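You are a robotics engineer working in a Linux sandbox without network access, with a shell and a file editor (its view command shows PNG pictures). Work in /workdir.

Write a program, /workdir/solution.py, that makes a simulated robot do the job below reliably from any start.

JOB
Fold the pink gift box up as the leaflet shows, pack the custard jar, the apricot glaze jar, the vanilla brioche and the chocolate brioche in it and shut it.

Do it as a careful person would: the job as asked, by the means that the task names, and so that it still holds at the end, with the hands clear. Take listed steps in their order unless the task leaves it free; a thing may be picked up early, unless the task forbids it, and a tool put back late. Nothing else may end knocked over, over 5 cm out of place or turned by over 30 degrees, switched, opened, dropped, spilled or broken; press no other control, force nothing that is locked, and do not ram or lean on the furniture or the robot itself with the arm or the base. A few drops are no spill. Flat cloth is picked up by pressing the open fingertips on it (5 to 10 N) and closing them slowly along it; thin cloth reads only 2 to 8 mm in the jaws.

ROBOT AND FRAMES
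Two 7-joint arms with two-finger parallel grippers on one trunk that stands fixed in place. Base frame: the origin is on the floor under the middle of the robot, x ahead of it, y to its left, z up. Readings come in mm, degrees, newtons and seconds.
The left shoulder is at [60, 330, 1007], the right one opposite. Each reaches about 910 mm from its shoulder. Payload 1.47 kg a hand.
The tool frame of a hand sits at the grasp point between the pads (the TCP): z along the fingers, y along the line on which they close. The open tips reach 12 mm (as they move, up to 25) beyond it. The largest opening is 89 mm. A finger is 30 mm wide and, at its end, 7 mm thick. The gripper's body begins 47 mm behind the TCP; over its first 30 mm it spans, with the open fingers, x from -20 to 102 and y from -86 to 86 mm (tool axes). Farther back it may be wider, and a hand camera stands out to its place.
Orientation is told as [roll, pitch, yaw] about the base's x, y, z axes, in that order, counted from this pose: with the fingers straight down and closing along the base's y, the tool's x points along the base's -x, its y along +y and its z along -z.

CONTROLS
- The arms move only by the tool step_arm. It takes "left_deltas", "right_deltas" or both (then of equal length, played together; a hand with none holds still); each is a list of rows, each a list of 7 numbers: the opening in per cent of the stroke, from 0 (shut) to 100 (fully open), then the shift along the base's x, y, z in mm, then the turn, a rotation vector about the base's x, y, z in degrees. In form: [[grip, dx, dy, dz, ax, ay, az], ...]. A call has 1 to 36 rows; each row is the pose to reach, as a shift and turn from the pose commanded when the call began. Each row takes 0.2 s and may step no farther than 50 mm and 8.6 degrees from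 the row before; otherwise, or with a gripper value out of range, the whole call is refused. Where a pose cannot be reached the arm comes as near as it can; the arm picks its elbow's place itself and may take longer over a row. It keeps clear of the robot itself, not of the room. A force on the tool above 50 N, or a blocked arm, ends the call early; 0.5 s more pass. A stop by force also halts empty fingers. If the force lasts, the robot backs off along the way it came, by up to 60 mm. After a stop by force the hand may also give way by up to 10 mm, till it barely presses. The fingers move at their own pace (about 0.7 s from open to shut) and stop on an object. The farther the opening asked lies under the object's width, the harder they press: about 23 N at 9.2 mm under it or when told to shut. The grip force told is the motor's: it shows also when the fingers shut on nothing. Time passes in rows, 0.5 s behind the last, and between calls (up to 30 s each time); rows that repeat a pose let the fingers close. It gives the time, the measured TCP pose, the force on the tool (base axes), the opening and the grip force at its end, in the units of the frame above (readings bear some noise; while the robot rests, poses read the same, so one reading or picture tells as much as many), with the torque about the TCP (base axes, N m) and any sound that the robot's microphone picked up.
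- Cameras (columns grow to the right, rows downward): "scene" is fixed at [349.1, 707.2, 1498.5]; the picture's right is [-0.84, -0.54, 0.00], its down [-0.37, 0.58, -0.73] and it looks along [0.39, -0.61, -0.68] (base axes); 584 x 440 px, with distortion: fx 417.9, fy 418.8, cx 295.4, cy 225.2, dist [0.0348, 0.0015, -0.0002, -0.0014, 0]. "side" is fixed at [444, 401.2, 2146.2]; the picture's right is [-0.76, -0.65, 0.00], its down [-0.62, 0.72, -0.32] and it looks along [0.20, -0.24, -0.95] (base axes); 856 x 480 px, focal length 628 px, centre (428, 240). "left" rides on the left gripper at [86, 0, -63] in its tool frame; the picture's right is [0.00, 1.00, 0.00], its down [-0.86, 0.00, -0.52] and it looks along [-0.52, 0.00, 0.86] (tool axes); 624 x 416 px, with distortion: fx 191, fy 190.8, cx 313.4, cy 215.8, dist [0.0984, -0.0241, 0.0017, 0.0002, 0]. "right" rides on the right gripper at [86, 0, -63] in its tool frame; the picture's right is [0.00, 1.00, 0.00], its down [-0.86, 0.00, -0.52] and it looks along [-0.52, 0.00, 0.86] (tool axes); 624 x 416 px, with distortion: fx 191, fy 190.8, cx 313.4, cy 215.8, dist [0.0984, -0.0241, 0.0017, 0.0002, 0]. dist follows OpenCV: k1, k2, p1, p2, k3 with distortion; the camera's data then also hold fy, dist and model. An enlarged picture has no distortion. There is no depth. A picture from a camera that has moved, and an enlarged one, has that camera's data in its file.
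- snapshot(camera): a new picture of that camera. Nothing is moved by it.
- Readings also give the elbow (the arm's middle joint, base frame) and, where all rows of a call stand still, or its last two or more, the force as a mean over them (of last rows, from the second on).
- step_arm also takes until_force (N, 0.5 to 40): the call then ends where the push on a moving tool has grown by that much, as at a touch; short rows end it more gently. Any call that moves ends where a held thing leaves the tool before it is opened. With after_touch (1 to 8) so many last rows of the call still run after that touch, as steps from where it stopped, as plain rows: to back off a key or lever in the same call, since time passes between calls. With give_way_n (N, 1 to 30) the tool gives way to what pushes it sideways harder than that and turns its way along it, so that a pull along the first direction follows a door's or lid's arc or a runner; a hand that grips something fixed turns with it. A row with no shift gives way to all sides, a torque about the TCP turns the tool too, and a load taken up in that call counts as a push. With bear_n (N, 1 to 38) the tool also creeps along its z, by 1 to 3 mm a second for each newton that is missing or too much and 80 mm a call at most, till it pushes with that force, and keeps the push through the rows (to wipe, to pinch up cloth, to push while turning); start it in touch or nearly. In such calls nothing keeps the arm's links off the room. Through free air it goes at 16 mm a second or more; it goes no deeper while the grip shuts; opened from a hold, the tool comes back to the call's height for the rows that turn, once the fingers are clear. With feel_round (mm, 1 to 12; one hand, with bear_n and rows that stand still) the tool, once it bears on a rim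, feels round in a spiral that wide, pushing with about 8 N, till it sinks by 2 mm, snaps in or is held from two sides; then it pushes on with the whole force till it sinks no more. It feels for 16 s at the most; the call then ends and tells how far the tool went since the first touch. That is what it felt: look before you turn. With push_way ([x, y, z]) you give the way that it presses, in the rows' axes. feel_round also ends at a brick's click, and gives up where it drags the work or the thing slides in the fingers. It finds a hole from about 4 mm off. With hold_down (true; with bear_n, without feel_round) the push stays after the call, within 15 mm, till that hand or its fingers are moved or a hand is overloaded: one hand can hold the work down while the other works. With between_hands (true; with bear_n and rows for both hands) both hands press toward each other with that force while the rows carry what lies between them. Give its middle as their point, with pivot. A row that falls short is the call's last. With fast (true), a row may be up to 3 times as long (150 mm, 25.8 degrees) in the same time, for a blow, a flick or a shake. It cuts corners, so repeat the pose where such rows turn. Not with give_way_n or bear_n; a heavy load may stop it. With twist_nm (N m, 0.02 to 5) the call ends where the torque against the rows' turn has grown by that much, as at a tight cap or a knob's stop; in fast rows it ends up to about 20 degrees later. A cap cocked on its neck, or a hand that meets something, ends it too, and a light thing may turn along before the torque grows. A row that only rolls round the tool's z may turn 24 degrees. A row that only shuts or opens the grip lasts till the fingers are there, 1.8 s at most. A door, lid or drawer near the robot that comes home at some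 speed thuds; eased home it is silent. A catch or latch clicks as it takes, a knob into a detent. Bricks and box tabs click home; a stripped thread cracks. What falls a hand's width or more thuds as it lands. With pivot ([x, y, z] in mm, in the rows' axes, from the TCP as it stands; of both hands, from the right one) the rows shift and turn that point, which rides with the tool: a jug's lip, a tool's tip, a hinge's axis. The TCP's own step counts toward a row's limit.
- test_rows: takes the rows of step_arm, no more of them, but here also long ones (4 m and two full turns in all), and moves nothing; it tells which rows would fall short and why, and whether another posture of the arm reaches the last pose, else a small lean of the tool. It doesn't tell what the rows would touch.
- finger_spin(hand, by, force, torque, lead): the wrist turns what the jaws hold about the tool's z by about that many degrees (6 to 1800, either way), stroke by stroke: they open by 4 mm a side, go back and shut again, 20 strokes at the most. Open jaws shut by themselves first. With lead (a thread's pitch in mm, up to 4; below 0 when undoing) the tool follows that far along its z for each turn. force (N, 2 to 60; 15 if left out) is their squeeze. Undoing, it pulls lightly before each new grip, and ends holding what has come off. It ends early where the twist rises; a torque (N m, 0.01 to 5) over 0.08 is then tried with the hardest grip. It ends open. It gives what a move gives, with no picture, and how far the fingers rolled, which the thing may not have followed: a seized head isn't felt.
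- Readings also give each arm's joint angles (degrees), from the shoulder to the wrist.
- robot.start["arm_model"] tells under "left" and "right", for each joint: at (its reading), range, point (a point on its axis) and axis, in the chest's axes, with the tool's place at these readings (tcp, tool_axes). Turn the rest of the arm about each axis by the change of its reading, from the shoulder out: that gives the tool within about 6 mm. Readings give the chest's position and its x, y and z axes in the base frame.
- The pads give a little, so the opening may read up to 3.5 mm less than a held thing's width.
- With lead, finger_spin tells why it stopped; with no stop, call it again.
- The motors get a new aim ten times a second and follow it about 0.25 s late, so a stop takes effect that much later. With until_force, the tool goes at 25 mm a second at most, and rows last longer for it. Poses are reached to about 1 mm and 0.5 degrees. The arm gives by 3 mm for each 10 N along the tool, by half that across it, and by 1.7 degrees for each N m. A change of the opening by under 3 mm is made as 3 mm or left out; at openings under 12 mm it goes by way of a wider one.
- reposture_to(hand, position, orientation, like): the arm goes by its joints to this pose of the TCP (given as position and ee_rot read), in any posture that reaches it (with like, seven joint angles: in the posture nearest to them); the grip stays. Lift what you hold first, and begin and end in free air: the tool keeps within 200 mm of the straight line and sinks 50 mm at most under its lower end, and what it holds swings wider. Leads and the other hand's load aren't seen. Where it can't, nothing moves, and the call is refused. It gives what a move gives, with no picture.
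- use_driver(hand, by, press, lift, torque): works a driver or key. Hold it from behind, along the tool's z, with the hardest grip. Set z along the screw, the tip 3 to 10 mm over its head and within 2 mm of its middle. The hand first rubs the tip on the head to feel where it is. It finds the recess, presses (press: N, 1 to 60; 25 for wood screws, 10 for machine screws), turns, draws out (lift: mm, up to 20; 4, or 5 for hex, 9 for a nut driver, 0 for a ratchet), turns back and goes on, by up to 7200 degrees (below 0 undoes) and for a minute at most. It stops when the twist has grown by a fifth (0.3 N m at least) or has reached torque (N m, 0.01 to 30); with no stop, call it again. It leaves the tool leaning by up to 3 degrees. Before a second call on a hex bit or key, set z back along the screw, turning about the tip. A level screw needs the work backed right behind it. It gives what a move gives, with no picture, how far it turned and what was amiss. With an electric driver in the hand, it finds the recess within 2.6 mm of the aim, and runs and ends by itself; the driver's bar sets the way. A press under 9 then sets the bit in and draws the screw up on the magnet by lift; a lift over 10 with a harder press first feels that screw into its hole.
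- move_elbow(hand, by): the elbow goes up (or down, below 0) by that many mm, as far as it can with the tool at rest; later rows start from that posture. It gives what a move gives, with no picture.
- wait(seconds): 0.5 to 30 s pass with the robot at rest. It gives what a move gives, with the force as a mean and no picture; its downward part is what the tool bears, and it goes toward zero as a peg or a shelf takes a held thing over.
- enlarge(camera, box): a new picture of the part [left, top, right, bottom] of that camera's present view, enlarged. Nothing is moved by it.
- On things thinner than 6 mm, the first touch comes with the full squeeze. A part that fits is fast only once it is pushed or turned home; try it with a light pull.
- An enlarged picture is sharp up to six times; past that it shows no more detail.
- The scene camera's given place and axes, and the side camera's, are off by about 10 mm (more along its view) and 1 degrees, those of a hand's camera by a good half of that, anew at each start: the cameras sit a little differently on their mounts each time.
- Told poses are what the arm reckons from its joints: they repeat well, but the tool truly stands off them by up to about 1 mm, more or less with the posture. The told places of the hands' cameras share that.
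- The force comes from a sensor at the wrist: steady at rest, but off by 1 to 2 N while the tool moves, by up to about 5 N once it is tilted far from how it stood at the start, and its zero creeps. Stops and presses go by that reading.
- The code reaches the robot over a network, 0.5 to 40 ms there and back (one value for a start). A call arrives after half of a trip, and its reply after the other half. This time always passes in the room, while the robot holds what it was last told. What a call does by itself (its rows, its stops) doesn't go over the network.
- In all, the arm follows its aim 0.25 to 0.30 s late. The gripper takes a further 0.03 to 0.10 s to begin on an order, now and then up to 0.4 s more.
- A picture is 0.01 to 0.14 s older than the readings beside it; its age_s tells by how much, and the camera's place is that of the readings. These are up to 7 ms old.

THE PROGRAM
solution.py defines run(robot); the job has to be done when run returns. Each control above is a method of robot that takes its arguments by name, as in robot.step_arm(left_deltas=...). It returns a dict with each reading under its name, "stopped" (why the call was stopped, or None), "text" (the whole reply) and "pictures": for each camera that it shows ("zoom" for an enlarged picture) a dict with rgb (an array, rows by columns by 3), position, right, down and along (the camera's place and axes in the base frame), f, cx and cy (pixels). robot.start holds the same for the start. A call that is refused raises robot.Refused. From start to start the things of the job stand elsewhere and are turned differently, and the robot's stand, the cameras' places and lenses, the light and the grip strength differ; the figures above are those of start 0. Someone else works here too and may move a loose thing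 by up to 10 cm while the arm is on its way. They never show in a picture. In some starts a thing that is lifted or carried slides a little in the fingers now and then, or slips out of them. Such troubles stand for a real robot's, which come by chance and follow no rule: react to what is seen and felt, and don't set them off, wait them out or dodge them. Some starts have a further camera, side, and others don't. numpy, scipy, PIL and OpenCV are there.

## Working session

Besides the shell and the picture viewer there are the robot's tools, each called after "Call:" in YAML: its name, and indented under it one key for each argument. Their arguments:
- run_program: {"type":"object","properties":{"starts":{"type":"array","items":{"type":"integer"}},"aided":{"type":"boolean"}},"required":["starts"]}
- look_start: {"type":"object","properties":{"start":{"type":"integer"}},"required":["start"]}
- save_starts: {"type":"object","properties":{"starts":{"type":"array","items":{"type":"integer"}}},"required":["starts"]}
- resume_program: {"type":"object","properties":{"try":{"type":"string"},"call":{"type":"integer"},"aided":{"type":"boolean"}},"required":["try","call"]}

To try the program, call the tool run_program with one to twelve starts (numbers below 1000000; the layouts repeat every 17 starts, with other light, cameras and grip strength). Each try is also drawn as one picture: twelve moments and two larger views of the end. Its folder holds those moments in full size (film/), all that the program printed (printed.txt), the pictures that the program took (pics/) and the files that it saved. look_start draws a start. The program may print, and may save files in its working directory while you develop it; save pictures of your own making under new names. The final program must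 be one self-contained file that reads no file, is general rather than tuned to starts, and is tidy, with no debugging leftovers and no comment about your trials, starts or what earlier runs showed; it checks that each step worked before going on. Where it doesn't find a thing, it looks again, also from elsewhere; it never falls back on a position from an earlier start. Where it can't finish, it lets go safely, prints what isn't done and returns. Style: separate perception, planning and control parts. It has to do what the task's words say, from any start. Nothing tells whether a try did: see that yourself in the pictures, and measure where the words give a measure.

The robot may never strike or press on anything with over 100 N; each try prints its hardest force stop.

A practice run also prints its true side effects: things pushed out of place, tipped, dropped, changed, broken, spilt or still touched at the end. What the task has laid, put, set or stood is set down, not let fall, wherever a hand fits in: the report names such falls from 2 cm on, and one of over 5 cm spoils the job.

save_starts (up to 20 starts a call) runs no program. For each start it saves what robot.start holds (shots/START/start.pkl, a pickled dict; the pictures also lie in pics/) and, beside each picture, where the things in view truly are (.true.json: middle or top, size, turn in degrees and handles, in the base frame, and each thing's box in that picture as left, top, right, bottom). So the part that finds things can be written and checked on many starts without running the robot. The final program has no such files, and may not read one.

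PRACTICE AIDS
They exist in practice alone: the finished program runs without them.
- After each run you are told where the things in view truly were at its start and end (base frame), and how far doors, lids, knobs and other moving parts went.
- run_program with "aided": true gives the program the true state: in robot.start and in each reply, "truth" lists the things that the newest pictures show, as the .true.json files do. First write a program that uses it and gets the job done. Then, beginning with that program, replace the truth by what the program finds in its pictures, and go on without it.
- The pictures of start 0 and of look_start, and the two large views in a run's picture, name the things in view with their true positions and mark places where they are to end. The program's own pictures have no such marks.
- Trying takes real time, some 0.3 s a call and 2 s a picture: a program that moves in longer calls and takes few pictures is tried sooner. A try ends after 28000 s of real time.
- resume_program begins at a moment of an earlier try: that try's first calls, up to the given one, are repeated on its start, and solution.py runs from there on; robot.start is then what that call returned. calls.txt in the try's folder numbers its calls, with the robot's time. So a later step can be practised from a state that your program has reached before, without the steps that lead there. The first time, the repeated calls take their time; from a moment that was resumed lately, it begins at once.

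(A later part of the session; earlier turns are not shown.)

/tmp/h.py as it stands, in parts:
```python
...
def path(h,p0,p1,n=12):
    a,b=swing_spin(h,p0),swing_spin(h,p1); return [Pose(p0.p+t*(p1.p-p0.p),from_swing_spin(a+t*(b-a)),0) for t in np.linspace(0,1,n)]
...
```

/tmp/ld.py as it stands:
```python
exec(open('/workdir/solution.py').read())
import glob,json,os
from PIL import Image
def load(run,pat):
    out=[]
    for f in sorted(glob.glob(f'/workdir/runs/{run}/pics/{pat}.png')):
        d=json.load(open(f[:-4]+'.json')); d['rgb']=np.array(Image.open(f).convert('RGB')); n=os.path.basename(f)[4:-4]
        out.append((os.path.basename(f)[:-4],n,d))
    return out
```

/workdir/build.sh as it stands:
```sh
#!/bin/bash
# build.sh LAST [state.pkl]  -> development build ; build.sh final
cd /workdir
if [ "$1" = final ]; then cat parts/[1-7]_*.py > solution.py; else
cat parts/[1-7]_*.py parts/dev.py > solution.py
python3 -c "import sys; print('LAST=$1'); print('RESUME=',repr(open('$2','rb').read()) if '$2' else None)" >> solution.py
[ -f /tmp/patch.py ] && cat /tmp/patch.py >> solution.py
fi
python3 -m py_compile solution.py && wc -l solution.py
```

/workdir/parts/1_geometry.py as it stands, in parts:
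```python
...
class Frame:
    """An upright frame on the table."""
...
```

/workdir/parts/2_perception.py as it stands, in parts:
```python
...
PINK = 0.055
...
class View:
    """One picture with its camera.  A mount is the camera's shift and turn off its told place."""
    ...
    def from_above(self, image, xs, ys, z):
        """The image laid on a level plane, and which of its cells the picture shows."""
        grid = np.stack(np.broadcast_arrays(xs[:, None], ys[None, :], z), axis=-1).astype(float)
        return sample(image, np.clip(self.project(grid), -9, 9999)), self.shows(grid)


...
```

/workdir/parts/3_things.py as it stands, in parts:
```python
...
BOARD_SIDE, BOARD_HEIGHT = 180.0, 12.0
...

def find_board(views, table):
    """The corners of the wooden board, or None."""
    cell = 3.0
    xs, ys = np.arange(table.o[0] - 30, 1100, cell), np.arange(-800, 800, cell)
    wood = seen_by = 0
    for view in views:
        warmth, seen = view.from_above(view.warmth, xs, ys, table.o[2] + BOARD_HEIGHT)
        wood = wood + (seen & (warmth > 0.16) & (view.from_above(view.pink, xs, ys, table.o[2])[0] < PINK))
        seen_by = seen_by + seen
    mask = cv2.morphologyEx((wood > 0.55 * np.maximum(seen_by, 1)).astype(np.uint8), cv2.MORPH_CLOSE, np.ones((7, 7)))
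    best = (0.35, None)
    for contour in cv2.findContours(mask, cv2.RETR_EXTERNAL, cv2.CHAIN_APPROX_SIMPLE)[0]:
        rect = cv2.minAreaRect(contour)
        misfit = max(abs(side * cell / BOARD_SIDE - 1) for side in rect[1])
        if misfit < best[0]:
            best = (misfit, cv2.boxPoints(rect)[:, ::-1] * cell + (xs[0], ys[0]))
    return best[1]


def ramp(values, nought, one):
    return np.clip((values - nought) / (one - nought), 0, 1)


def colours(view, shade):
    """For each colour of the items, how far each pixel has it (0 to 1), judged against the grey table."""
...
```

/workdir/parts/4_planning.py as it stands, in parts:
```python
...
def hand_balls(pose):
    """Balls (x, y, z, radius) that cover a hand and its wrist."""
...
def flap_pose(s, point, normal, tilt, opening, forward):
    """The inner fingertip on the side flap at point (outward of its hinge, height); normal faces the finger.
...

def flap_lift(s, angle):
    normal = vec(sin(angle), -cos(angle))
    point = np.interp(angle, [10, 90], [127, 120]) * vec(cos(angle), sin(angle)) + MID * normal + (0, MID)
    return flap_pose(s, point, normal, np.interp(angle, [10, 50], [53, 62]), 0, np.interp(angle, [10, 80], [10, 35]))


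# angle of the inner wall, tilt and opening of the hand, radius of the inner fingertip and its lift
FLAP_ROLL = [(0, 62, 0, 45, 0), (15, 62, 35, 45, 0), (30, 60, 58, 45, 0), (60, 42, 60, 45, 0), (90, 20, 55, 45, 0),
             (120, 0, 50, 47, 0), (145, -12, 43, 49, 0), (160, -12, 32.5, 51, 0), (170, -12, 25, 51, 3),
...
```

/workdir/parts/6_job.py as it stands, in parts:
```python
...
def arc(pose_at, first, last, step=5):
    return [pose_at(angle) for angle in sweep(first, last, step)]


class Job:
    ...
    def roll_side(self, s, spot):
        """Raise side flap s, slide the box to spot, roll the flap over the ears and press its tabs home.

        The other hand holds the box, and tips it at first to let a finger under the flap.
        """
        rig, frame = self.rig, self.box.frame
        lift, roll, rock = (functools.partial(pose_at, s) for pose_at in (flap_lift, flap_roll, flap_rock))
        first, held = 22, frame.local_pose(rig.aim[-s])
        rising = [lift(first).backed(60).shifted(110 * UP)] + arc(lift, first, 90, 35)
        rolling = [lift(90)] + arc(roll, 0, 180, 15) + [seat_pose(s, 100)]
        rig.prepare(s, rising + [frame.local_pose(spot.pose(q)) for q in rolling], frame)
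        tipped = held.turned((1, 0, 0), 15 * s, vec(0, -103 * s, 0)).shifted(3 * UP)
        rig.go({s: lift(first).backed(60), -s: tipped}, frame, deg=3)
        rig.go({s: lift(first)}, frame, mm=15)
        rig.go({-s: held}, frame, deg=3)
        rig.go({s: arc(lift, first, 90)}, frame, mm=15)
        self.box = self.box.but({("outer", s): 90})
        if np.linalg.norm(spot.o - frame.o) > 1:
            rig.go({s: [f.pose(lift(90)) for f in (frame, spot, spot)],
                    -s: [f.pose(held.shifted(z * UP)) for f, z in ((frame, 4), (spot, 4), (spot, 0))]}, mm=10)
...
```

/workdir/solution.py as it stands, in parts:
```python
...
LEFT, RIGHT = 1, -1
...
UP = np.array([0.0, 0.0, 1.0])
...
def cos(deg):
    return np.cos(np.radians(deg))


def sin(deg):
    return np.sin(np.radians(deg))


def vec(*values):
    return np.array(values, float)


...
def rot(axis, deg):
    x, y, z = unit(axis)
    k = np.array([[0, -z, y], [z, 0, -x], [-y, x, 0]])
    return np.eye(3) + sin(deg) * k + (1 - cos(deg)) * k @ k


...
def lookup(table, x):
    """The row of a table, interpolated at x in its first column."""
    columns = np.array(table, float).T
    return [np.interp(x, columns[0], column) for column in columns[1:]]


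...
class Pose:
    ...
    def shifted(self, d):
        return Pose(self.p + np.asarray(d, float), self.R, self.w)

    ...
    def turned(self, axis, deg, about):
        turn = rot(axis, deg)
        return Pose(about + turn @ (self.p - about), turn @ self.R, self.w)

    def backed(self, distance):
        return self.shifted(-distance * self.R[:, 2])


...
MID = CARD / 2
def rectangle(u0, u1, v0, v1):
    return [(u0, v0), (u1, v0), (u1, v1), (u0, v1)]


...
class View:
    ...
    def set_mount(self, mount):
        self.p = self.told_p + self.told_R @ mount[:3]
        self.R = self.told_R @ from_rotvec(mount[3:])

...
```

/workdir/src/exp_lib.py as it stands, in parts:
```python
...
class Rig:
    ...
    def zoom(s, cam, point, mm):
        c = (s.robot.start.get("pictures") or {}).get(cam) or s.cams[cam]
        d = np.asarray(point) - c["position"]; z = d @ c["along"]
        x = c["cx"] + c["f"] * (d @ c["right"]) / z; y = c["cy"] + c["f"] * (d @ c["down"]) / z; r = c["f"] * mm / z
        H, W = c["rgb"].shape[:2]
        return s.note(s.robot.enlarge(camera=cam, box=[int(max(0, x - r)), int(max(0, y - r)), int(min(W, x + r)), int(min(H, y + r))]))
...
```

View /workdir/view/s.png

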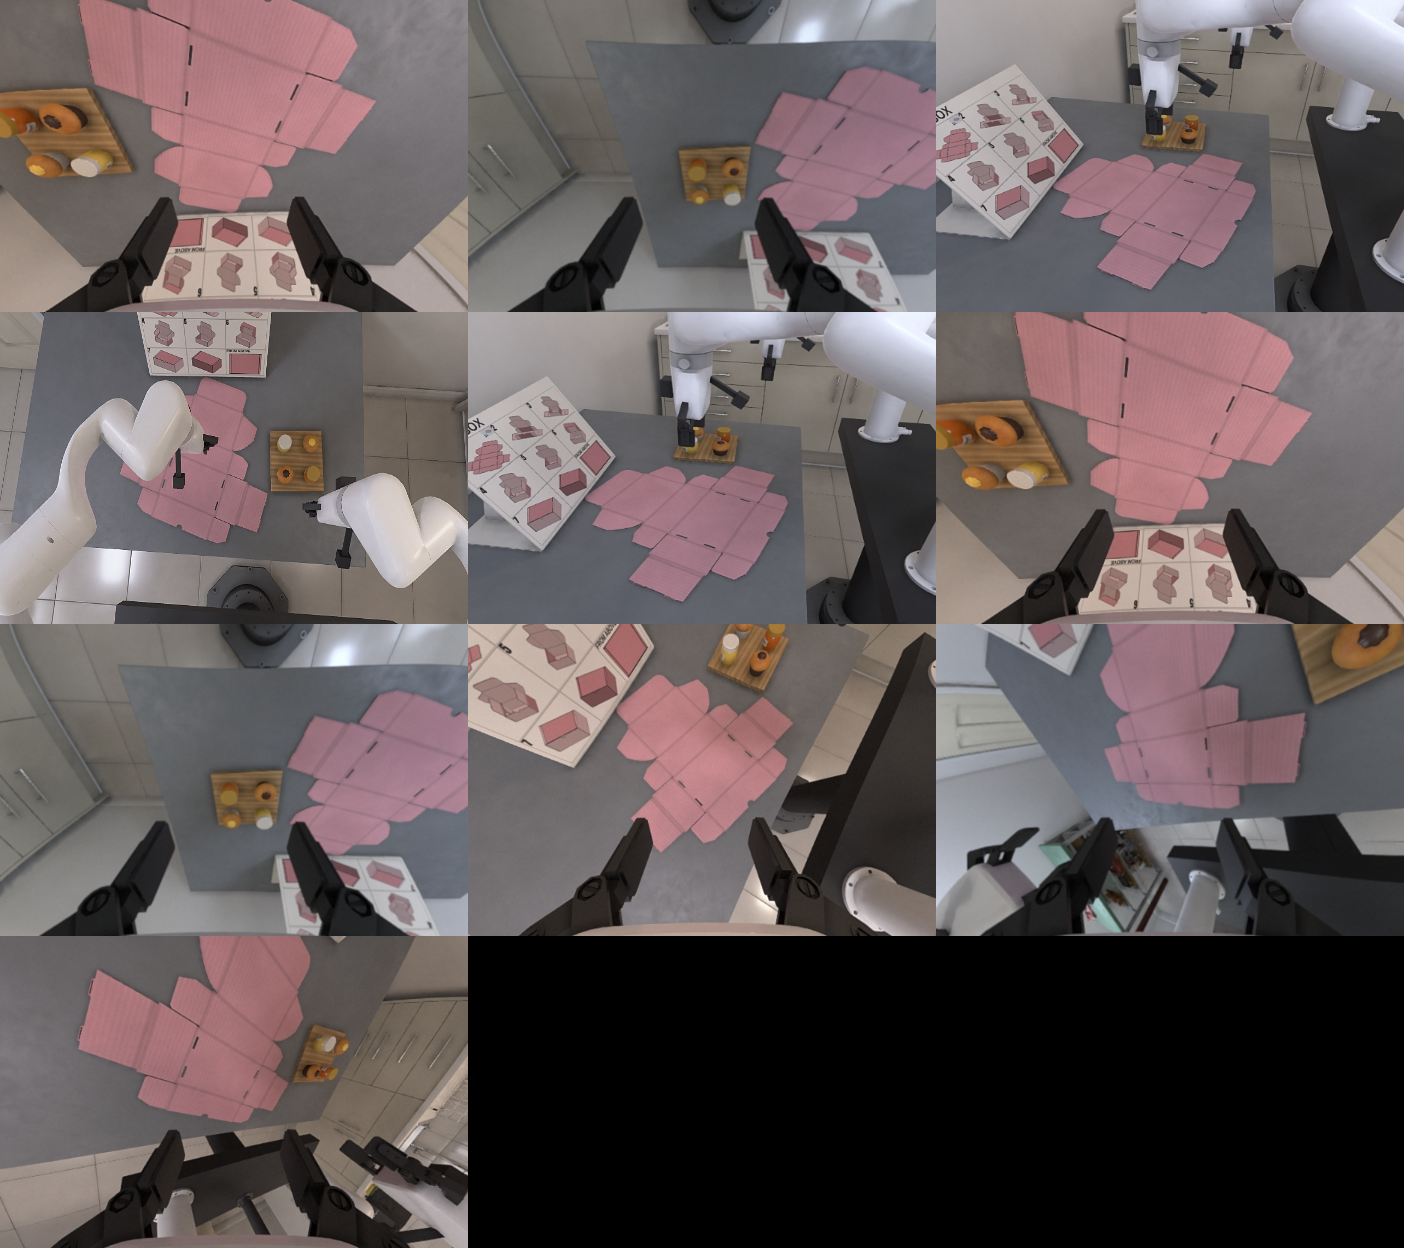

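```bash
cd /workdir; ls runs/082_start2/pics | grep png | head -24 | tr '\n' ' '; cat > /tmp/b.py <<'E'
exec(open('/tmp/ld.py').read())
P=load('082_start2','0[012]*')
views=[View(c if c!='zoom' else 'scene',d) for n,c,d in P if '001'<=n[:3]<='021']
table=Frame(321,0,740,0)
cell = 3.0
xs, ys = np.arange(table.o[0] - 30, 1100, cell), np.arange(-400, 200, cell)
T=[]
for view in views:
    warmth, seen = view.from_above(view.warmth, xs, ys, table.o[2] + BOARD_HEIGHT)
    pk=view.from_above(view.pink, xs, ys, table.o[2])[0]
    rgb=view.from_above(view.rgb, xs, ys, table.o[2]+12)[0]*seen[...,None]
    m=np.dstack([seen&(warmth>0.16),seen&(pk<PINK),seen])*255
    T.append(np.vstack([rgb,m]).astype(np.uint8))
Image.fromarray(np.hstack(T)).save('view/s.png')
print(find_board(views,table))
E
python3 /tmp/b.py
```

```text
000_left.png 000_right.png 000_scene.png 000_side.png 001_scene.png 002_left.png 003_right.png 010_left.png 011_right.png 015_left.png 016_right.png 020_left.png 021_right.png 022_zoom.png 034_scene.png 035_left.png 036_right.png 041_left.png 042_right.png 046_left.png 047_right.png 051_left.png 052_right.png 053_zoom.png [[ 516.00933838 -225.64453125]
 [ 502.83421326  -21.43017578]
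 [ 674.28186035  -10.36889648]
 [ 687.45697021 -214.58337402]]
```

View /workdir/view/s.png

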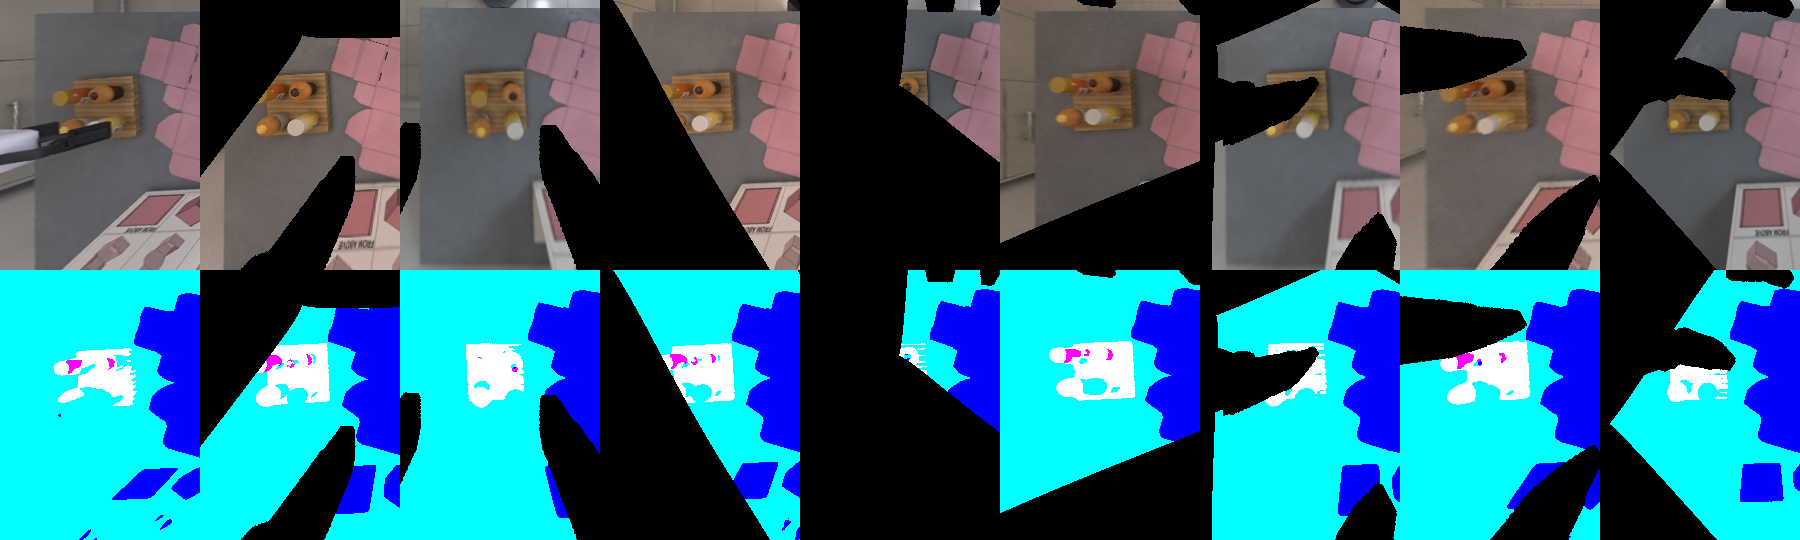

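```bash
cd /workdir; python3 - <<'E'
p='parts/3_things.py'; s=open(p).read()
a=s.index('def find_board'); b=s.index('def ramp(')
s=s[:a]+'''def find_board(views, table):
    """The corners of the wooden board, or None.  Steep views count most: in them its load hides least."""
    cell, around, z = 3.0, 50, table.o[2] + BOARD_HEIGHT
    xs, ys = np.arange(table.o[0] - 100, 1100, cell), np.arange(-800, 800, cell)
    votes, weights, best = 0, 1e-3, (0.9, None)
    for view in views:
        warmth, seen = view.from_above(view.warmth - np.median(view.warmth[view.pink < PINK]), xs, ys, z)
        wood = (warmth > 0.12) & ((warmth > 0.25) | (view.from_above(view.pink, xs, ys, z)[0] < PINK))
        weight = seen / (1 + ((xs[:, None] - view.p[0]) ** 2 + (ys - view.p[1]) ** 2) / (view.p[2] - z) ** 2) ** 2
        votes, weights = votes + weight * (2 * wood - 1), weights + weight
    for yaw in range(0, 90, 3):
        corners = np.array(rectangle(-1, 1, -1, 1)) @ rot(UP, yaw)[:2, :2].T * BOARD_SIDE / 2
        inside = np.zeros((2 * around + 1,) * 2, np.float32)
        cv2.fillPoly(inside, [np.round(corners[:, ::-1] / cell + around).astype(np.int32)], 1)
        outside = cv2.dilate(inside, np.ones((13, 13))) - inside
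        match = cv2.matchTemplate((votes / weights).astype(np.float32), inside / inside.sum() - outside / outside.sum(),
                                  cv2.TM_CCORR)
        _, score, _, (j, i) = cv2.minMaxLoc(match)
        if score > best[0]:
            best = (score, corners + (xs[i + around], ys[j + around]))
    return best[1]


'''+s[b:]
open(p,'w').write(s)
E
./build.sh final; cat > /tmp/b.py <<'E'
src=open('/workdir/solution.py').read().replace("""            best = (score, corners + (xs[i + around], ys[j + around]))
    return best[1]""","""            best = (score, corners + (xs[i + around], ys[j + around]),yaw)
    return best""")
exec(open('/tmp/ld.py').read().replace("open('/workdir/solution.py').read()","src"))
import time,pickle
T={0:(722,-264,463),1:(583,-207,408),2:(598,-111,321),4:(511,-137,362),5:(621,-227,461),7:(502,-283,312),8:(650,-274,362),9:(558,-89,412),10:(561,-270,370),11:(708,-111,410),12:(483,-124,306)}
for run in sorted(glob.glob('runs/082*')+glob.glob('runs/076*')):
    run=run[5:]; n=int(run.split('start')[1])
    P=[p for p in load(run,'0[012]*') if p[0][:3]!='000'][:10]
    views=[View(c if c!='zoom' else 'scene',d) for _,c,d in P]
    if os.path.exists(f'runs/{run}/state1.pkl'):
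        m=pickle.load(open(f'runs/{run}/state1.pkl','rb'))['mounts']
        for v in views: v.set_mount(m[v.camera])
    t=time.time(); r=find_board(views,Frame(T[n][2],0,740,0)); print(run,'%.2f'%r[0],np.round(r[1].mean(0)-T[n][:2]),r[2],'%.1fs'%(time.time()-t))
E
python3 /tmp/b.py; cat > /tmp/patch.py <<'E'
FILM=(10,40,(0,110,50),220,["box",("outer",1),("top",1),"back"])
E
./build.sh 6 runs/082_start5/state5.pkl
```

```text
1858 solution.py
076_start1 1.43 [-2.  4.] 39 0.8s
076_start12 1.56 [-1.  2.] 81 1.0s
076_start4 1.66 [-3.  3.] 48 0.8s
076_start7 1.51 [-2.  2.] 84 0.7s
076_start8 1.51 [-4.  2.] 36 0.7s
076_start9 1.68 [-3.  3.] 69 0.7s
082_start10 1.53 [-3.  4.] 30 0.7s
082_start11 1.63 [-8.  4.] 60 0.7s
082_start12 1.56 [-1.  2.] 81 0.7s
082_start2 1.48 [-2.  1.] 3 0.7s
082_start4 1.66 [-3.  3.] 48 0.7s
082_start5 1.54 [-2.  3.] 42 0.6s
1936 solution.py
```

Call:
resume_program:
  try: "082_start5"
  call: 178
  aided: true

```text
start 5: the program ran to its end; ended at 540 s after 110 calls; force stops 0; side effects: none; picture: runs/083_start5/film.png
truly, at the start (base frame, mm): pink gift box middle [575.0, 218.0, 741.0], turned -77.0 degrees; custard jar middle [618.0, -290.0, 774.0], turned -47.0 degrees; pink gift box inside top [579.0, 219.0, 743.0], turned -77.0 degrees; apricot glaze jar middle [623.0, -163.0, 774.0], turned -47.0 degrees; vanilla brioche middle [557.0, -224.0, 774.0], turned 133.0 degrees; chocolate brioche middle [684.0, -229.0, 774.0], turned 133.0 degrees; small serving board middle [621.0, -227.0, 746.0], turned -47.0 degrees; pink gift box front wall middle [478.0, 196.0, 741.0], turned to 0.0 degrees (shut 90.0, open 0.0); pink gift box left front ear middle [450.0, 321.0, 741.0], turned to -0.0 degrees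 (shut 90.0, open 0.0); pink gift box right front ear middle [508.0, 70.0, 741.0], turned to -0.0 degrees (shut 90.0, open 0.0); pink gift box left outer wall middle [544.0, 353.0, 741.0], turned to 0.0 degrees (shut 90.0, open 0.0); pink gift box right outer wall middle [606.0, 82.0, 741.0], turned to 0.0 degrees (shut 90.0, open 0.0); pink gift box left wall top middle [535.0, 391.0, 741.0], turned to 0.0 degrees (shut 90.0, open 0.0); pink gift box right wall top middle [615.0, 45.0, 741.0], turned to 0.0 degrees (shut 90.0, open 0.0); pink gift box back wall middle [672.0, 240.0, 741.0], turned to -0.0 degrees (shut 90.0, open 0.0); pink gift box left inner wall middle [526.0, 429.0, 741.0], turned to 0.0 degrees (shut 90.0, open 0.0)
truly, at the end (base frame, mm): pink gift box middle [576.0, 176.0, 741.0], turned -89.0 degrees; custard jar middle [618.0, -290.0, 774.0], turned -47.0 degrees; pink gift box inside top [580.0, 176.0, 743.0], turned -89.0 degrees; apricot glaze jar middle [623.0, -163.0, 774.0], turned -47.0 degrees; vanilla brioche middle [557.0, -224.0, 774.0], turned 133.0 degrees; chocolate brioche middle [684.0, -229.0, 774.0], turned 133.0 degrees; pink gift box tuck flap middle [684.0, 178.0, 965.0], turned to -0.0 degrees (shut 90.0, open 0.0); pink gift box left lid wing middle [666.0, 296.0, 873.0], turned to -4.8 degrees (shut 90.0, open 0.0); pink gift box right lid wing middle [667.0, 59.0, 873.0], turned to 0.0 degrees (shut 90.0, open 0.0); pink gift box right front ear middle [536.0, 72.0, 780.0], turned to 83.2 degrees (shut 90.0, open 0.0); pink gift box left front ear middle [533.0, 279.0, 780.0], turned to 82.3 degrees (shut 90.0, open 0.0); pink gift box lid middle [666.0, 177.0, 872.0], turned to 0.2 degrees (shut 90.0, open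 0.0); pink gift box left back ear middle [617.0, 282.0, 781.0], turned to 79.2 degrees (shut 90.0, open 0.0); pink gift box right back ear middle [620.0, 73.0, 781.0], turned to 83.1 degrees (shut 90.0, open 0.0); pink gift box front wall middle [506.0, 175.0, 776.0], turned to 80.4 degrees (shut 90.0, open 0.0); pink gift box left inner wall middle [573.0, 384.0, 768.0], turned to -0.8 degrees (shut 90.0, open 0.0)
truly, parts that move: pink gift box front wall turns from 90 (shut) to 0 (open) degrees: 0 at the start, -4.6 to 134.6 on the way, 80.4 at the end; pink gift box left front ear turns from 90 (shut) to 0 (open) degrees: -0 at the start, -0.7 to 140.1 on the way, 82.3 at the end; pink gift box right front ear turns from 90 (shut) to 0 (open) degrees: -0 at the start, -0.7 to 140.6 on the way, 83.2 at the end; pink gift box left outer wall turns from 90 (shut) to 0 (open) degrees: 0 at the start, 0 to 12.3 on the way, 1.5 at the end; pink gift box right outer wall turns from 90 (shut) to 0 (open) degrees: 0 at the start, 0 to 14.4 on the way, 0.6 at the end; pink gift box left wall top turns from 90 (shut) to 0 (open) degrees: 0 at the start, -0.1 to 36.1 on the way, 36.1 at the end; pink gift box right wall top turns from 90 (shut) to 0 (open) degrees: 0 at the start, 0 to 0.8 on the way, 0.8 at the end; pink gift box back wall turns from 90 (shut) to 0 (open) degrees: -0 at the start, -0.9 to 137.4 on the way, 78.8 at the end
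90.7 931.8
   f12 step L1538 box575,177,0 Lo=0 Lt=-0 back=68 [2 0 2] [ 0  1 -1] 88 45 841.0 862.3
   f13 step L1539 box575,177,0 Lo=0 Lt=-0 back=66 [ 2  0 10] [0 1 0] 88 45 831.6 862.4
   f14 step L1540 box575,177,0 Lo=0 Lt=-0 back=92 [-2  0 15] [0 1 0] 57 45 822.7 862.6
   f15 step L1541 box575,177,0 Lo=0 Lt=-0 back=89 [2 0 7] [0 1 0] 62 45 823.8 862.4
   f16 step L1542 box575,177,0 Lo=0 Lt=-0 [1 0 7] [0 1 0] 62 45 823.8 800.1
   f17 step L1543 box575,176,0 Lo=0 Lt=-0 [2 0 7] [0 2 0] 62 3 823.8 797.6
   f18 step L1545 box575,175,1 back=89 [2 0 2] [0 1 0] 62 3 880.9 797.6
   f19 step L1546 box575,176,1 back=89 [2 0 2] [-2  0  5] 62 3 880.9 797.6
   f20 step L1345 box575,176,1 back=90 [1 0 1] [1 1 3] 88 3 993.6 797.1
   f21 step L1345 box575,176,1 back=90 [0 0 0] [0 1 3] 88 3 1029.5 797.1
  see #52 box 575.4,174.4,1.1 ag0.97/505 err(0.4,-1.6,0.1) back=91/90
   f22 step L1562 box575,176,1 back=90 [1 0 2] [-1  0  4] 0 3 930.8 797.0
   f23 step L1564 box574,172,1 Lt=-0 back=90 [1 0 2] [0 1 0] 0 3 820.7 796.3
   f24 step L1565 box575,172,1 Lo=0 Lt=-0 [1 0 2] [0 1 0] 0 3 787.4 797.7
   f25 step L1566 box576,177,1 Lo=12 Lt=10 back=90 [1 0 0] [0 0 3] 0 3 787.4 797.1
   f26 step L1567 box576,176,1 back=89 [1 0 2] [0 1 4] 0 3 867.5 797.6
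   f27 step L1573 box575,176,1 Lo=2 Lt=36 [ 0  1 -1] [-1  1  3] 24 3 792.6 797.1
   f28 step L1573 box575,176,1 Lo=2 Lt=36 [0 1 0] [-2  0  4] 17 3 791.5 797.1
   f29 step L1577 box577,176,1 Lo=2 Lt=36 [0 2 4] [ 1 -1  4] 9 3 795.0 796.8
   f30 step L1577 box576,176,1 Lo=2 Lt=36 [-1  2  4] [ 0 -1  3] 10 3 794.4 796.6
   f31 step L1577 box576,176,1 Lo=2 Lt=36 [0 0 4] [ 1 -1  4] 10 3 794.7 796.4
   f32 step L1577 box576,176,1 Lo=2 Lt=36 [0 1 5] [ 1 -1  3] 11 3 793.6 796.3
   f33 step L1578 box576,177,1 Lo=2 Lt=36 [ 0  1 -1] [0 1 3] 30 3 790.2 796.1
   f34 step L1579 box576,177,1 back=91 [ 0  0 -1] [-1  0  4] 30 3 866.7 796.0
   f35 step L1580 box576,177,1 Lo=2 [0 1 0] [-1  1  3] 0 3 848.7 796.0
   f36 step L1581 box576,177,1 Lo=2 Lt=36 [0 1 0] [0 1 3] 0 3 818.9 796.0
   f37 step L1582 box576,176,1 back=91 [0 2 0] [-1  0  4] 0 3 936.5 796.1
   f38 step L1608 box576,176,1 back=79 [1 1 0] [0 1 0] 0 30 936.6 795.1
   f39 step L1609 box576,176,1 [1 1 0] [ 0  0 -1] 0 30 936.5 926.1
  see #111 box 579.2,176.5,0.3 ag0.64/684 err(3.2,0.5,-0.7) (front=90/80) lid=-14/0 (Lfe=90/82) (Lbe=90/79) Lo=-8 Lt=90 (Li=90/-1) (Rfe=90/83) (Rbe=90/83)
Trouble in folding the left wall: the left wall is not locked
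   TROUBLE at call 111 lines [1610, 1595, 1314]
```

```bash
cd /workdir; ls runs/083_start5/pics | grep zoom.png | tr '\n' ' '; python3 - <<'E'
import glob
from PIL import Image, ImageDraw
fs=sorted(glob.glob('runs/083_start5/pics/*zoom.png'))
print(len(fs))
sel=fs[14:23]
W,H=480,360
m=Image.new('RGB',(3*W,3*H))
for i,f in enumerate(sel):
    im=Image.open(f).convert('RGB').resize((W,H)); ImageDraw.Draw(im).text((3,3),f[-12:],fill=(255,255,0)); m.paste(im,(i%3*W,i//3*H))
m.save('view/s.png')
E
```

```text
212_zoom.png 226_zoom.png 230_zoom.png 233_zoom.png 237_zoom.png 239_zoom.png 241_zoom.png 243_zoom.png 245_zoom.png 248_zoom.png 251_zoom.png 254_zoom.png 258_zoom.png 261_zoom.png 265_zoom.png 267_zoom.png 271_zoom.png 274_zoom.png 277_zoom.png 279_zoom.png 282_zoom.png 286_zoom.png 289_zoom.png 292_zoom.png 295_zoom.png 298_zoom.png 301_zoom.png 304_zoom.png 307_zoom.png 311_zoom.png 314_zoom.png 317_zoom.png 320_zoom.png 326_zoom.png 34
```

View /workdir/view/s.png

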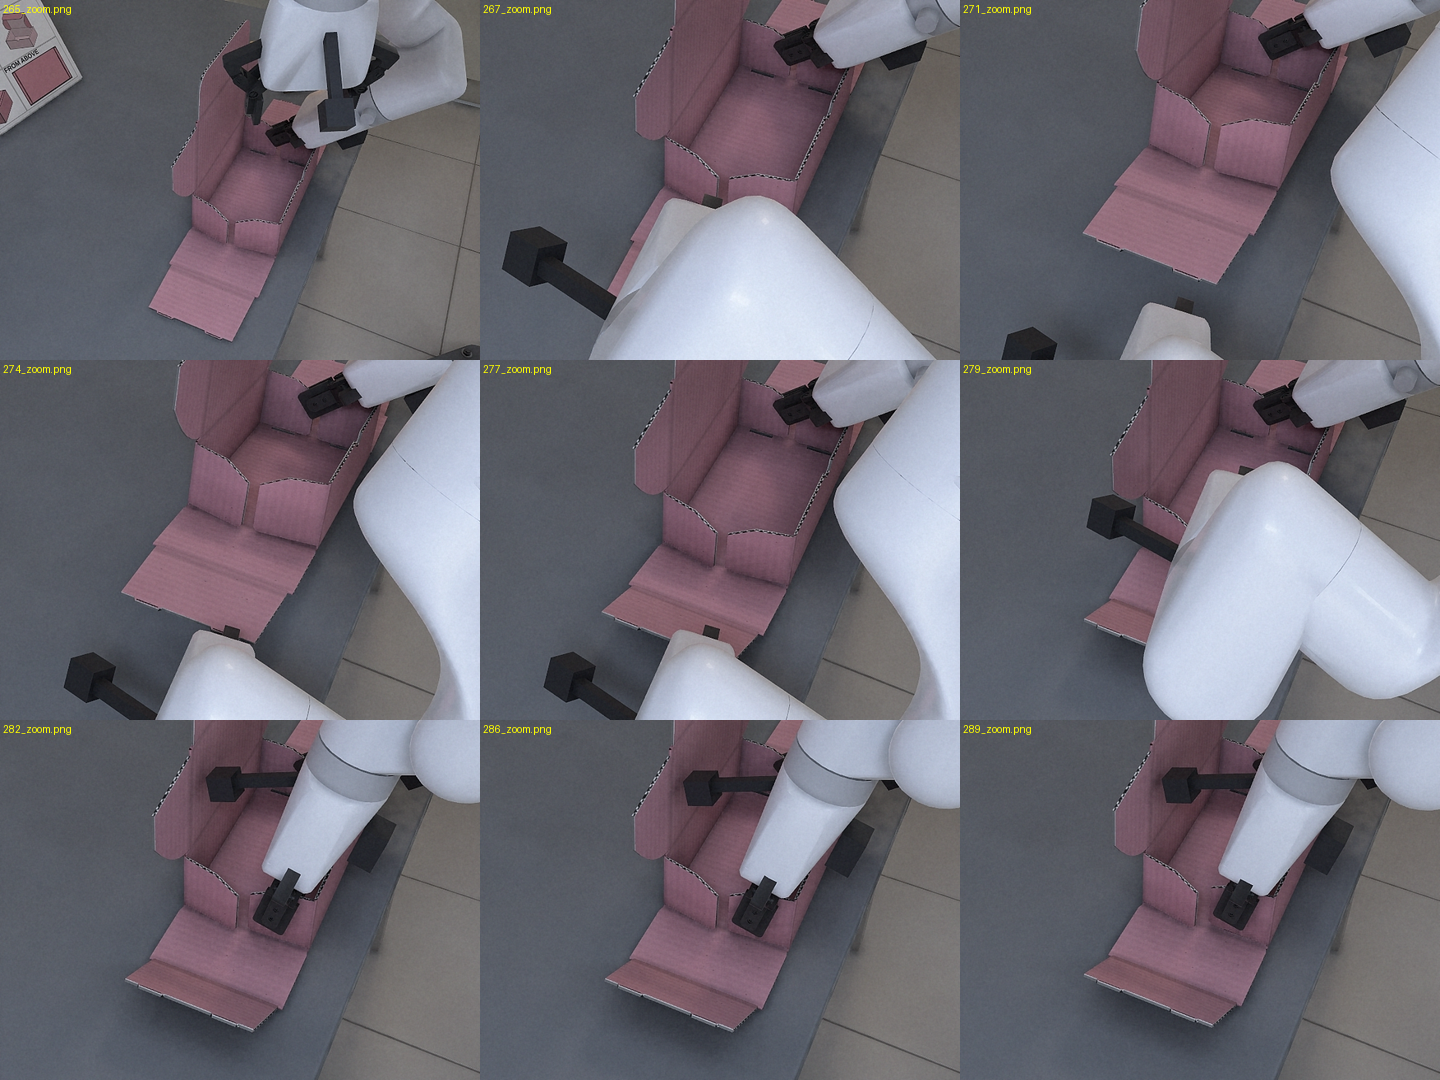

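```bash
cd /workdir
sed -n '1756p;1761p' runs/082_start11/solution.py; sed -n '1561,1562p' runs/082_start10/solution.py;  sed -n '1675p' runs/082_start4/solution.py; sed -n '1683p' runs/082_start12/solution.py; grep -n "" runs/082_start11/calls.txt | sed -n '386,399p' | cut -c1-160; ls runs/082_start11/film; python3 - <<'E'
import glob
from PIL import Image, ImageDraw
fs=sorted(glob.glob('runs/082_start11/pics/*.png'))
fs=[f for f in fs if 425<=int(f.split('/')[-1][:3])<=452][:6]
print(fs)
W,H=520,360
m=Image.new('RGB',(3*W,2*H))
for i,f in enumerate(fs):
    im=Image.open(f).convert('RGB'); im.thumbnail((W,H)); ImageDraw.Draw(im).text((3,3),f[-13:],fill=(255,255,0)); m.paste(im,(i%3*W,i//3*H))
m.save('view/s.png')
E
```

```text
        rig.go({s: [lid_corner(s, 52, opening, out=8) for opening in (50, 65, 80)] for s in SIDES}, frame, mm=4)
        rig.shift(LEFT, -29 * UP, mm=4)
        rig.go({s: lift(first)}, frame, mm=15)
        rig.go({-s: held}, frame, deg=3)
        rig.go({RIGHT: grasp_pose((*foot[:2], self.box["z"] + 75), azimuth, item.tilt, item.squeeze)}, mm=25, carrying=True)
        rig.go({RIGHT: path}, frame, mm=30, carrying=True)
386:386 829.5 s test_rows
387:387 833.1 s step_arm
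388:388 833.1 s test_rows
389:389 834.1 s step_arm
390:390 837.6 s step_arm
391:391 840.7 s step_arm
392:392 842.8 s step_arm
393:393 844.0 s step_arm
394:394 846.6 s step_arm
395:395 848.7 s step_arm
396:396 850.9 s step_arm
397:397 854.2 s step_arm
398:398 854.2 s snapshot
399:399 854.3 s snapshot
00_0s.png
01_21s.png
02_61s.png
03_83s.png
04_140s.png
05_218s.png
06_274s.png
07_388s.png
08_481s.png
09_613s.png
10_843s.png
11_924s.png
['runs/082_start11/pics/428_left.png', 'runs/082_start11/pics/429_right.png', 'runs/082_start11/pics/430_zoom.png', 'runs/082_start11/pics/445_left.png', 'runs/082_start11/pics/446_right.png', 'runs/082_start11/pics/447_zoom.png']
```

View /workdir/view/s.png

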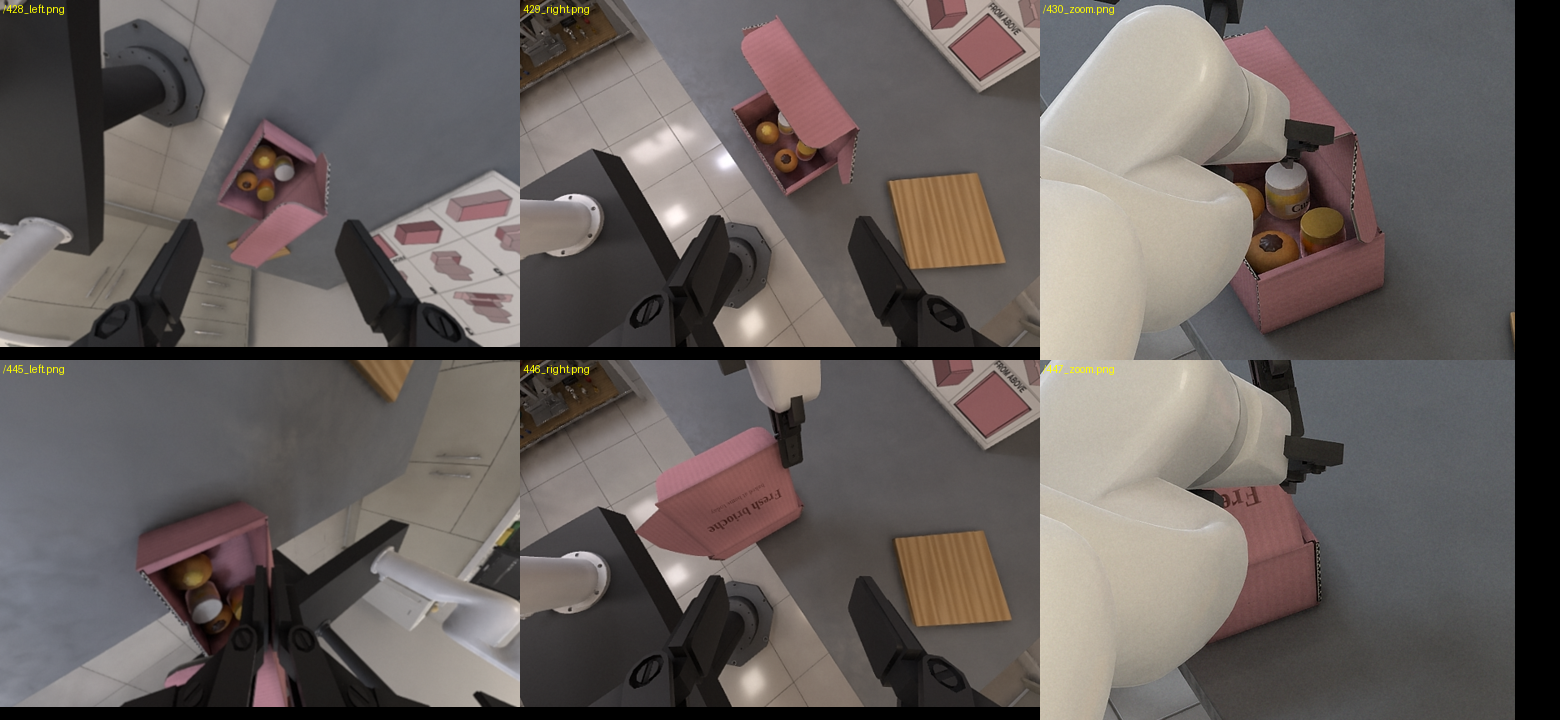

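```bash
cd /workdir; python3 - <<'E'
p='parts/4_planning.py'; s=open(p).read()
a=s.index('def flap_lift'); b=s.index('# angle of the inner wall, tilt')
s=s[:a]+'''def flap_lift(s, angle):
    """The flap also bends at its upper creases, so the fingertips move toward its hinge as it rises."""
    radius, tilt, forward = lookup([(38, 118, 53, 15), (55, 104, 58, 25), (75, 94, 62, 35), (90, 94, 62, 35)], angle)
    normal = vec(sin(angle), -cos(angle))
    return flap_pose(s, radius * vec(cos(angle), sin(angle)) + MID * normal + (0, MID), normal, tilt, 0, forward)


'''+s[b:]
open(p,'w').write(s)
p='parts/6_job.py'; s=open(p).read()
s=s.replace('first, held = 22, frame','first, held = 38, frame').replace('held.turned((1, 0, 0), 15 * s,','held.turned((1, 0, 0), 25 * s,').replace('rising = [lift(first).backed(60).shifted(110 * UP)] + arc(lift, first, 90, 35)','rising = [lift(first).backed(60).shifted(90 * UP)] + arc(lift, first, 90, 35)')
open(p,'w').write(s)
E
./build.sh final; cat > /tmp/c.py <<'E'
exec(open('/workdir/solution.py').read())
np.set_printoptions(precision=0,suppress=True)
for a in (38,45,55,75,90):
    for bk in ((0,60) if a==38 else (0,)):
        b=hand_balls(flap_lift(RIGHT,a).backed(bk)); lo=b[:,2]-b[:,3]; m=b[:,1]-0.5*b[:,3]<-275
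        print(a,bk,flap_lift(RIGHT,a).backed(-25).p,'lowest beyond',lo[m].min() if m.any() else None, lo.min())
E
python3 /tmp/c.py; cat > /tmp/patch.py <<'E'
FILM=(2,10,(20,0,110),190,["box","lid",("wing",1),("wing",-1)],"left")
E
./build.sh 14 runs/082_start11/state13.pkl
```

```text
1859 solution.py
38 0 [  -5. -200.   61.] lowest beyond 67.55458836124389 50.443319930352814
38 60 [  -5. -200.   61.] lowest beyond 93.51336013818623 85.32184034103183
45 0 [  -5. -187.   69.] lowest beyond 70.57280320306889 57.317867219862336
55 0 [  -5. -169.   77.] lowest beyond 88.39786579884719 64.49031475607947
75 0 [  -5. -137.   88.] lowest beyond 107.10898719974873 73.00877795382691
90 0 [  -5. -113.   93.] lowest beyond 131.67842927368804 78.34979050818573
1937 solution.py
```

Call:
resume_program:
  try: "082_start11"
  call: 384
  aided: true

```text
start 11: the program ran to its end; ended at 885 s after 45 calls; force stops 0; side effects: none; picture: runs/084_start11/film.png
truly, at the start (base frame, mm): pink gift box middle [550.0, 340.0, 741.0], turned -107.0 degrees; custard jar middle [769.0, -93.0, 774.0], turned 61.0 degrees; pink gift box inside top [554.0, 339.0, 743.0], turned -107.0 degrees; apricot glaze jar middle [647.0, -128.0, 774.0], turned 61.0 degrees; vanilla brioche middle [725.0, -172.0, 774.0], turned -119.0 degrees; chocolate brioche middle [691.0, -50.0, 774.0], turned -119.0 degrees; pink gift box right front ear middle [418.0, 246.0, 741.0], turned to -0.0 degrees (shut 90.0, open 0.0); pink gift box right wall top middle [497.0, 170.0, 741.0], turned to 0.0 degrees (shut 90.0, open 0.0); pink gift box right outer wall middle [509.0, 207.0, 741.0], turned to 0.0 degrees (shut 90.0, open 0.0); pink gift box right inner wall middle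 [486.0, 134.0, 741.0], turned to 0.0 degrees (shut 90.0, open 0.0); pink gift box front wall middle [455.0, 370.0, 741.0], turned to 0.0 degrees (shut 90.0, open 0.0); pink gift box right back ear middle [605.0, 188.0, 741.0], turned to 0.0 degrees (shut 90.0, open 0.0); pink gift box back wall middle [645.0, 310.0, 741.0], turned to -0.0 degrees (shut 90.0, open 0.0); pink gift box left front ear middle [495.0, 492.0, 741.0], turned to -0.0 degrees (shut 90.0, open 0.0); pink gift box right lid wing middle [704.0, 167.0, 741.0], turned to 0.0 degrees (shut 90.0, open 0.0)
truly, at the end (base frame, mm): pink gift box middle [520.0, 216.0, 741.0], turned -94.0 degrees; custard jar middle [555.0, 253.0, 765.0], turned 41.0 degrees; pink gift box inside top [524.0, 216.0, 743.0], turned -94.0 degrees; apricot glaze jar middle [552.0, 175.0, 765.0], turned 42.0 degrees; vanilla brioche middle [500.0, 257.0, 765.0], turned -136.0 degrees; chocolate brioche middle [496.0, 179.0, 765.0], turned -147.0 degrees; pink gift box right wall top middle [513.0, 116.0, 812.0], turned to 93.3 degrees (shut 90.0, open 0.0); pink gift box left wall top middle [527.0, 316.0, 812.0], turned to 92.7 degrees (shut 90.0, open 0.0); pink gift box right front ear middle [478.0, 119.0, 776.0], turned to 89.6 degrees (shut 90.0, open 0.0); pink gift box left front ear middle [491.0, 318.0, 776.0], turned to 89.6 degrees (shut 90.0, open 0.0); pink gift box right lid wing middle [515.0, 124.0, 783.0], turned to 89.2 degrees (shut 90.0, open 0.0); pink gift box left lid wing middle [527.0, 308.0, 783.0], turned to 89.2 degrees (shut 90.0, open 0.0); pink gift box lid middle [521.0, 216.0, 810.0], turned to 91.5 degrees (shut 90.0, open 0.0); pink gift box right outer wall middle [513.0, 113.0,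 777.0], turned to 89.6 degrees (shut 90.0, open 0.0); pink gift box right inner wall middle [514.0, 120.0, 777.0], turned to 86.1 degrees (shut 90.0, open 0.0); pink gift box left outer wall middle [527.0, 319.0, 777.0], turned to 89.6 degrees (shut 90.0, open 0.0)
truly, parts that move: pink gift box right front ear turns from 90 (shut) to 0 (open) degrees: -0 at the start, -0.1 to 144.3 on the way, 89.6 at the end; pink gift box right wall top turns from 90 (shut) to 0 (open) degrees: 0 at the start, 0 to 93.5 on the way, 93.3 at the end; pink gift box right outer wall turns from 90 (shut) to 0 (open) degrees: 0 at the start, 0 to 90.4 on the way, 89.6 at the end; pink gift box right inner wall turns from 90 (shut) to 0 (open) degrees: 0 at the start, 0 to 100.3 on the way, 86.1 at the end; pink gift box front wall turns from 90 (shut) to 0 (open) degrees: 0 at the start, -4.6 to 134.1 on the way, 89.3 at the end; pink gift box right back ear turns from 90 (shut) to 0 (open) degrees: 0 at the start, -1.2 to 140.2 on the way, 89.6 at the end; pink gift box back wall turns from 90 (shut) to 0 (open) degrees: -0 at the start, -1 to 138.1 on the way, 90.7 at the end; pink gift box left front ear turns from 90 (shut) to 0 (open) degrees: -0 at the start, -0.1 to 138.3 on the way, 89.6 at the end
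   f2 step L1758 box532,216,-3 Lw=37 Rw=36 [-1 -1  0] [ 0  0 -1] 50 50 915.3 915.0 [-25  21  11 100  21  69  18]
   f3 step L1759 box532,216,-3 lid=9 Lw=100 Rw=100 [-1  1  0] [ 0 -3  1] 50 50 916.0 916.2 [-20  17  14 106  23  64  24]
   f4 step L1760 box524,217,-3 lid=47 Lw=99 Rw=100 [-1  1  1] [ 1 -3  2] 50 50 871.0 872.7 [-22   3  16 135  44  40  -2]
   f5 step L1761 box521,216,-4 Lw=88 Rw=88 [-1 -2  1] [2 1 2] 81 81 858.5 859.4 [-23   4  15 136  45  40  -5]
   f6 step L1762 box521,216,-4 lid=45 Lw=88 Rw=88 [-1 -1  0] [ 1 -1  2] 81 81 877.8 858.7 [-26   6  11 129  40  46  -6]
   f7 step L1765 box520,216,-4 lid=45 Lw=88 Rw=88 [ 0 -1  0] [1 0 0] 0 81 924.5 858.6 [-19  10  18 115  28  66 -28]
   f8 step L1766 box520,216,-4 lid=48 Lw=88 Rw=88 [ 0 -1  3] [0 0 0] 0 80 896.5 858.3 [-22  13  23 117  28  62 -28]
   f9 step L1767 box520,216,-4 lid=49 Lw=88 Rw=88 [ 1 -2  2] [0 0 0] 0 80 895.6 876.7 [-22  13  23 117  28  62 -29]
  see #28 box 516.9,214.1,-5.0 ag0.89/436 err(-2.1,-1.9,-1.0) lid=52/49 tuck=79/79 (Lt=90/93) (Li=90/87) (Rt=90/93)
  see #37 box 517.4,218.0,-3.8 ag0.92/408 err(-2.6,2.0,0.2) lid=70/69 tuck=109/104 (Lt=90/93) (Li=90/87)
  see #46 box 518.5,217.7,-3.5 ag0.92/530 err(-1.5,1.7,0.5) lid=90/92 (Lt=90/93) (Rt=90/93) (Ri=90/86)
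== 14 done: shutting the lid resume 45 t=885
```

```bash
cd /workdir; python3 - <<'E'
import glob
from PIL import Image, ImageDraw
fs=['runs/082_start11/film/10_843s.png']+sorted(glob.glob('runs/084_start11/pics/*zoom.png'))[-11:-7]
print(fs)
m=Image.new('RGB',(1500,760))
im=Image.open(fs[0]).convert('RGB'); print(im.size); im.thumbnail((700,760)); m.paste(im,(0,0))
for i,f in enumerate(fs[1:]):
    im=Image.open(f).convert('RGB'); im.thumbnail((400,380)); ImageDraw.Draw(im).text((3,3),f[-13:],fill=(255,255,0)); m.paste(im,(700+i%2*400,i//2*380))
m.save('view/s.png')
E
grep -n "" runs/084_start11/calls.txt | sed -n '385,402p' | cut -c1-100 | tr '\n' ';'
```

```text
['runs/082_start11/film/10_843s.png', 'runs/084_start11/pics/438_zoom.png', 'runs/084_start11/pics/441_zoom.png', 'runs/084_start11/pics/443_zoom.png', 'runs/084_start11/pics/445_zoom.png']
(640, 400)
385:385 826.0 s snapshot;386:386 829.0 s step_arm;387:387 829.0 s test_rows;388:388 832.5 s step_arm;389:389 832.5 s test_rows;390:390 833.6 s step_arm;391:391 833.6 s enlarge;392:392 833.7 s snapshot;393:393 837.0 s step_arm;394:394 837.0 s enlarge;395:395 840.0 s step_arm;396:396 840.0 s enlarge;397:397 842.2 s step_arm;398:398 842.2 s enlarge;399:399 842.2 s snapshot;400:400 843.4 s step_arm;401:401 843.4 s enlarge;402:402 846.0 s step_arm;
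```

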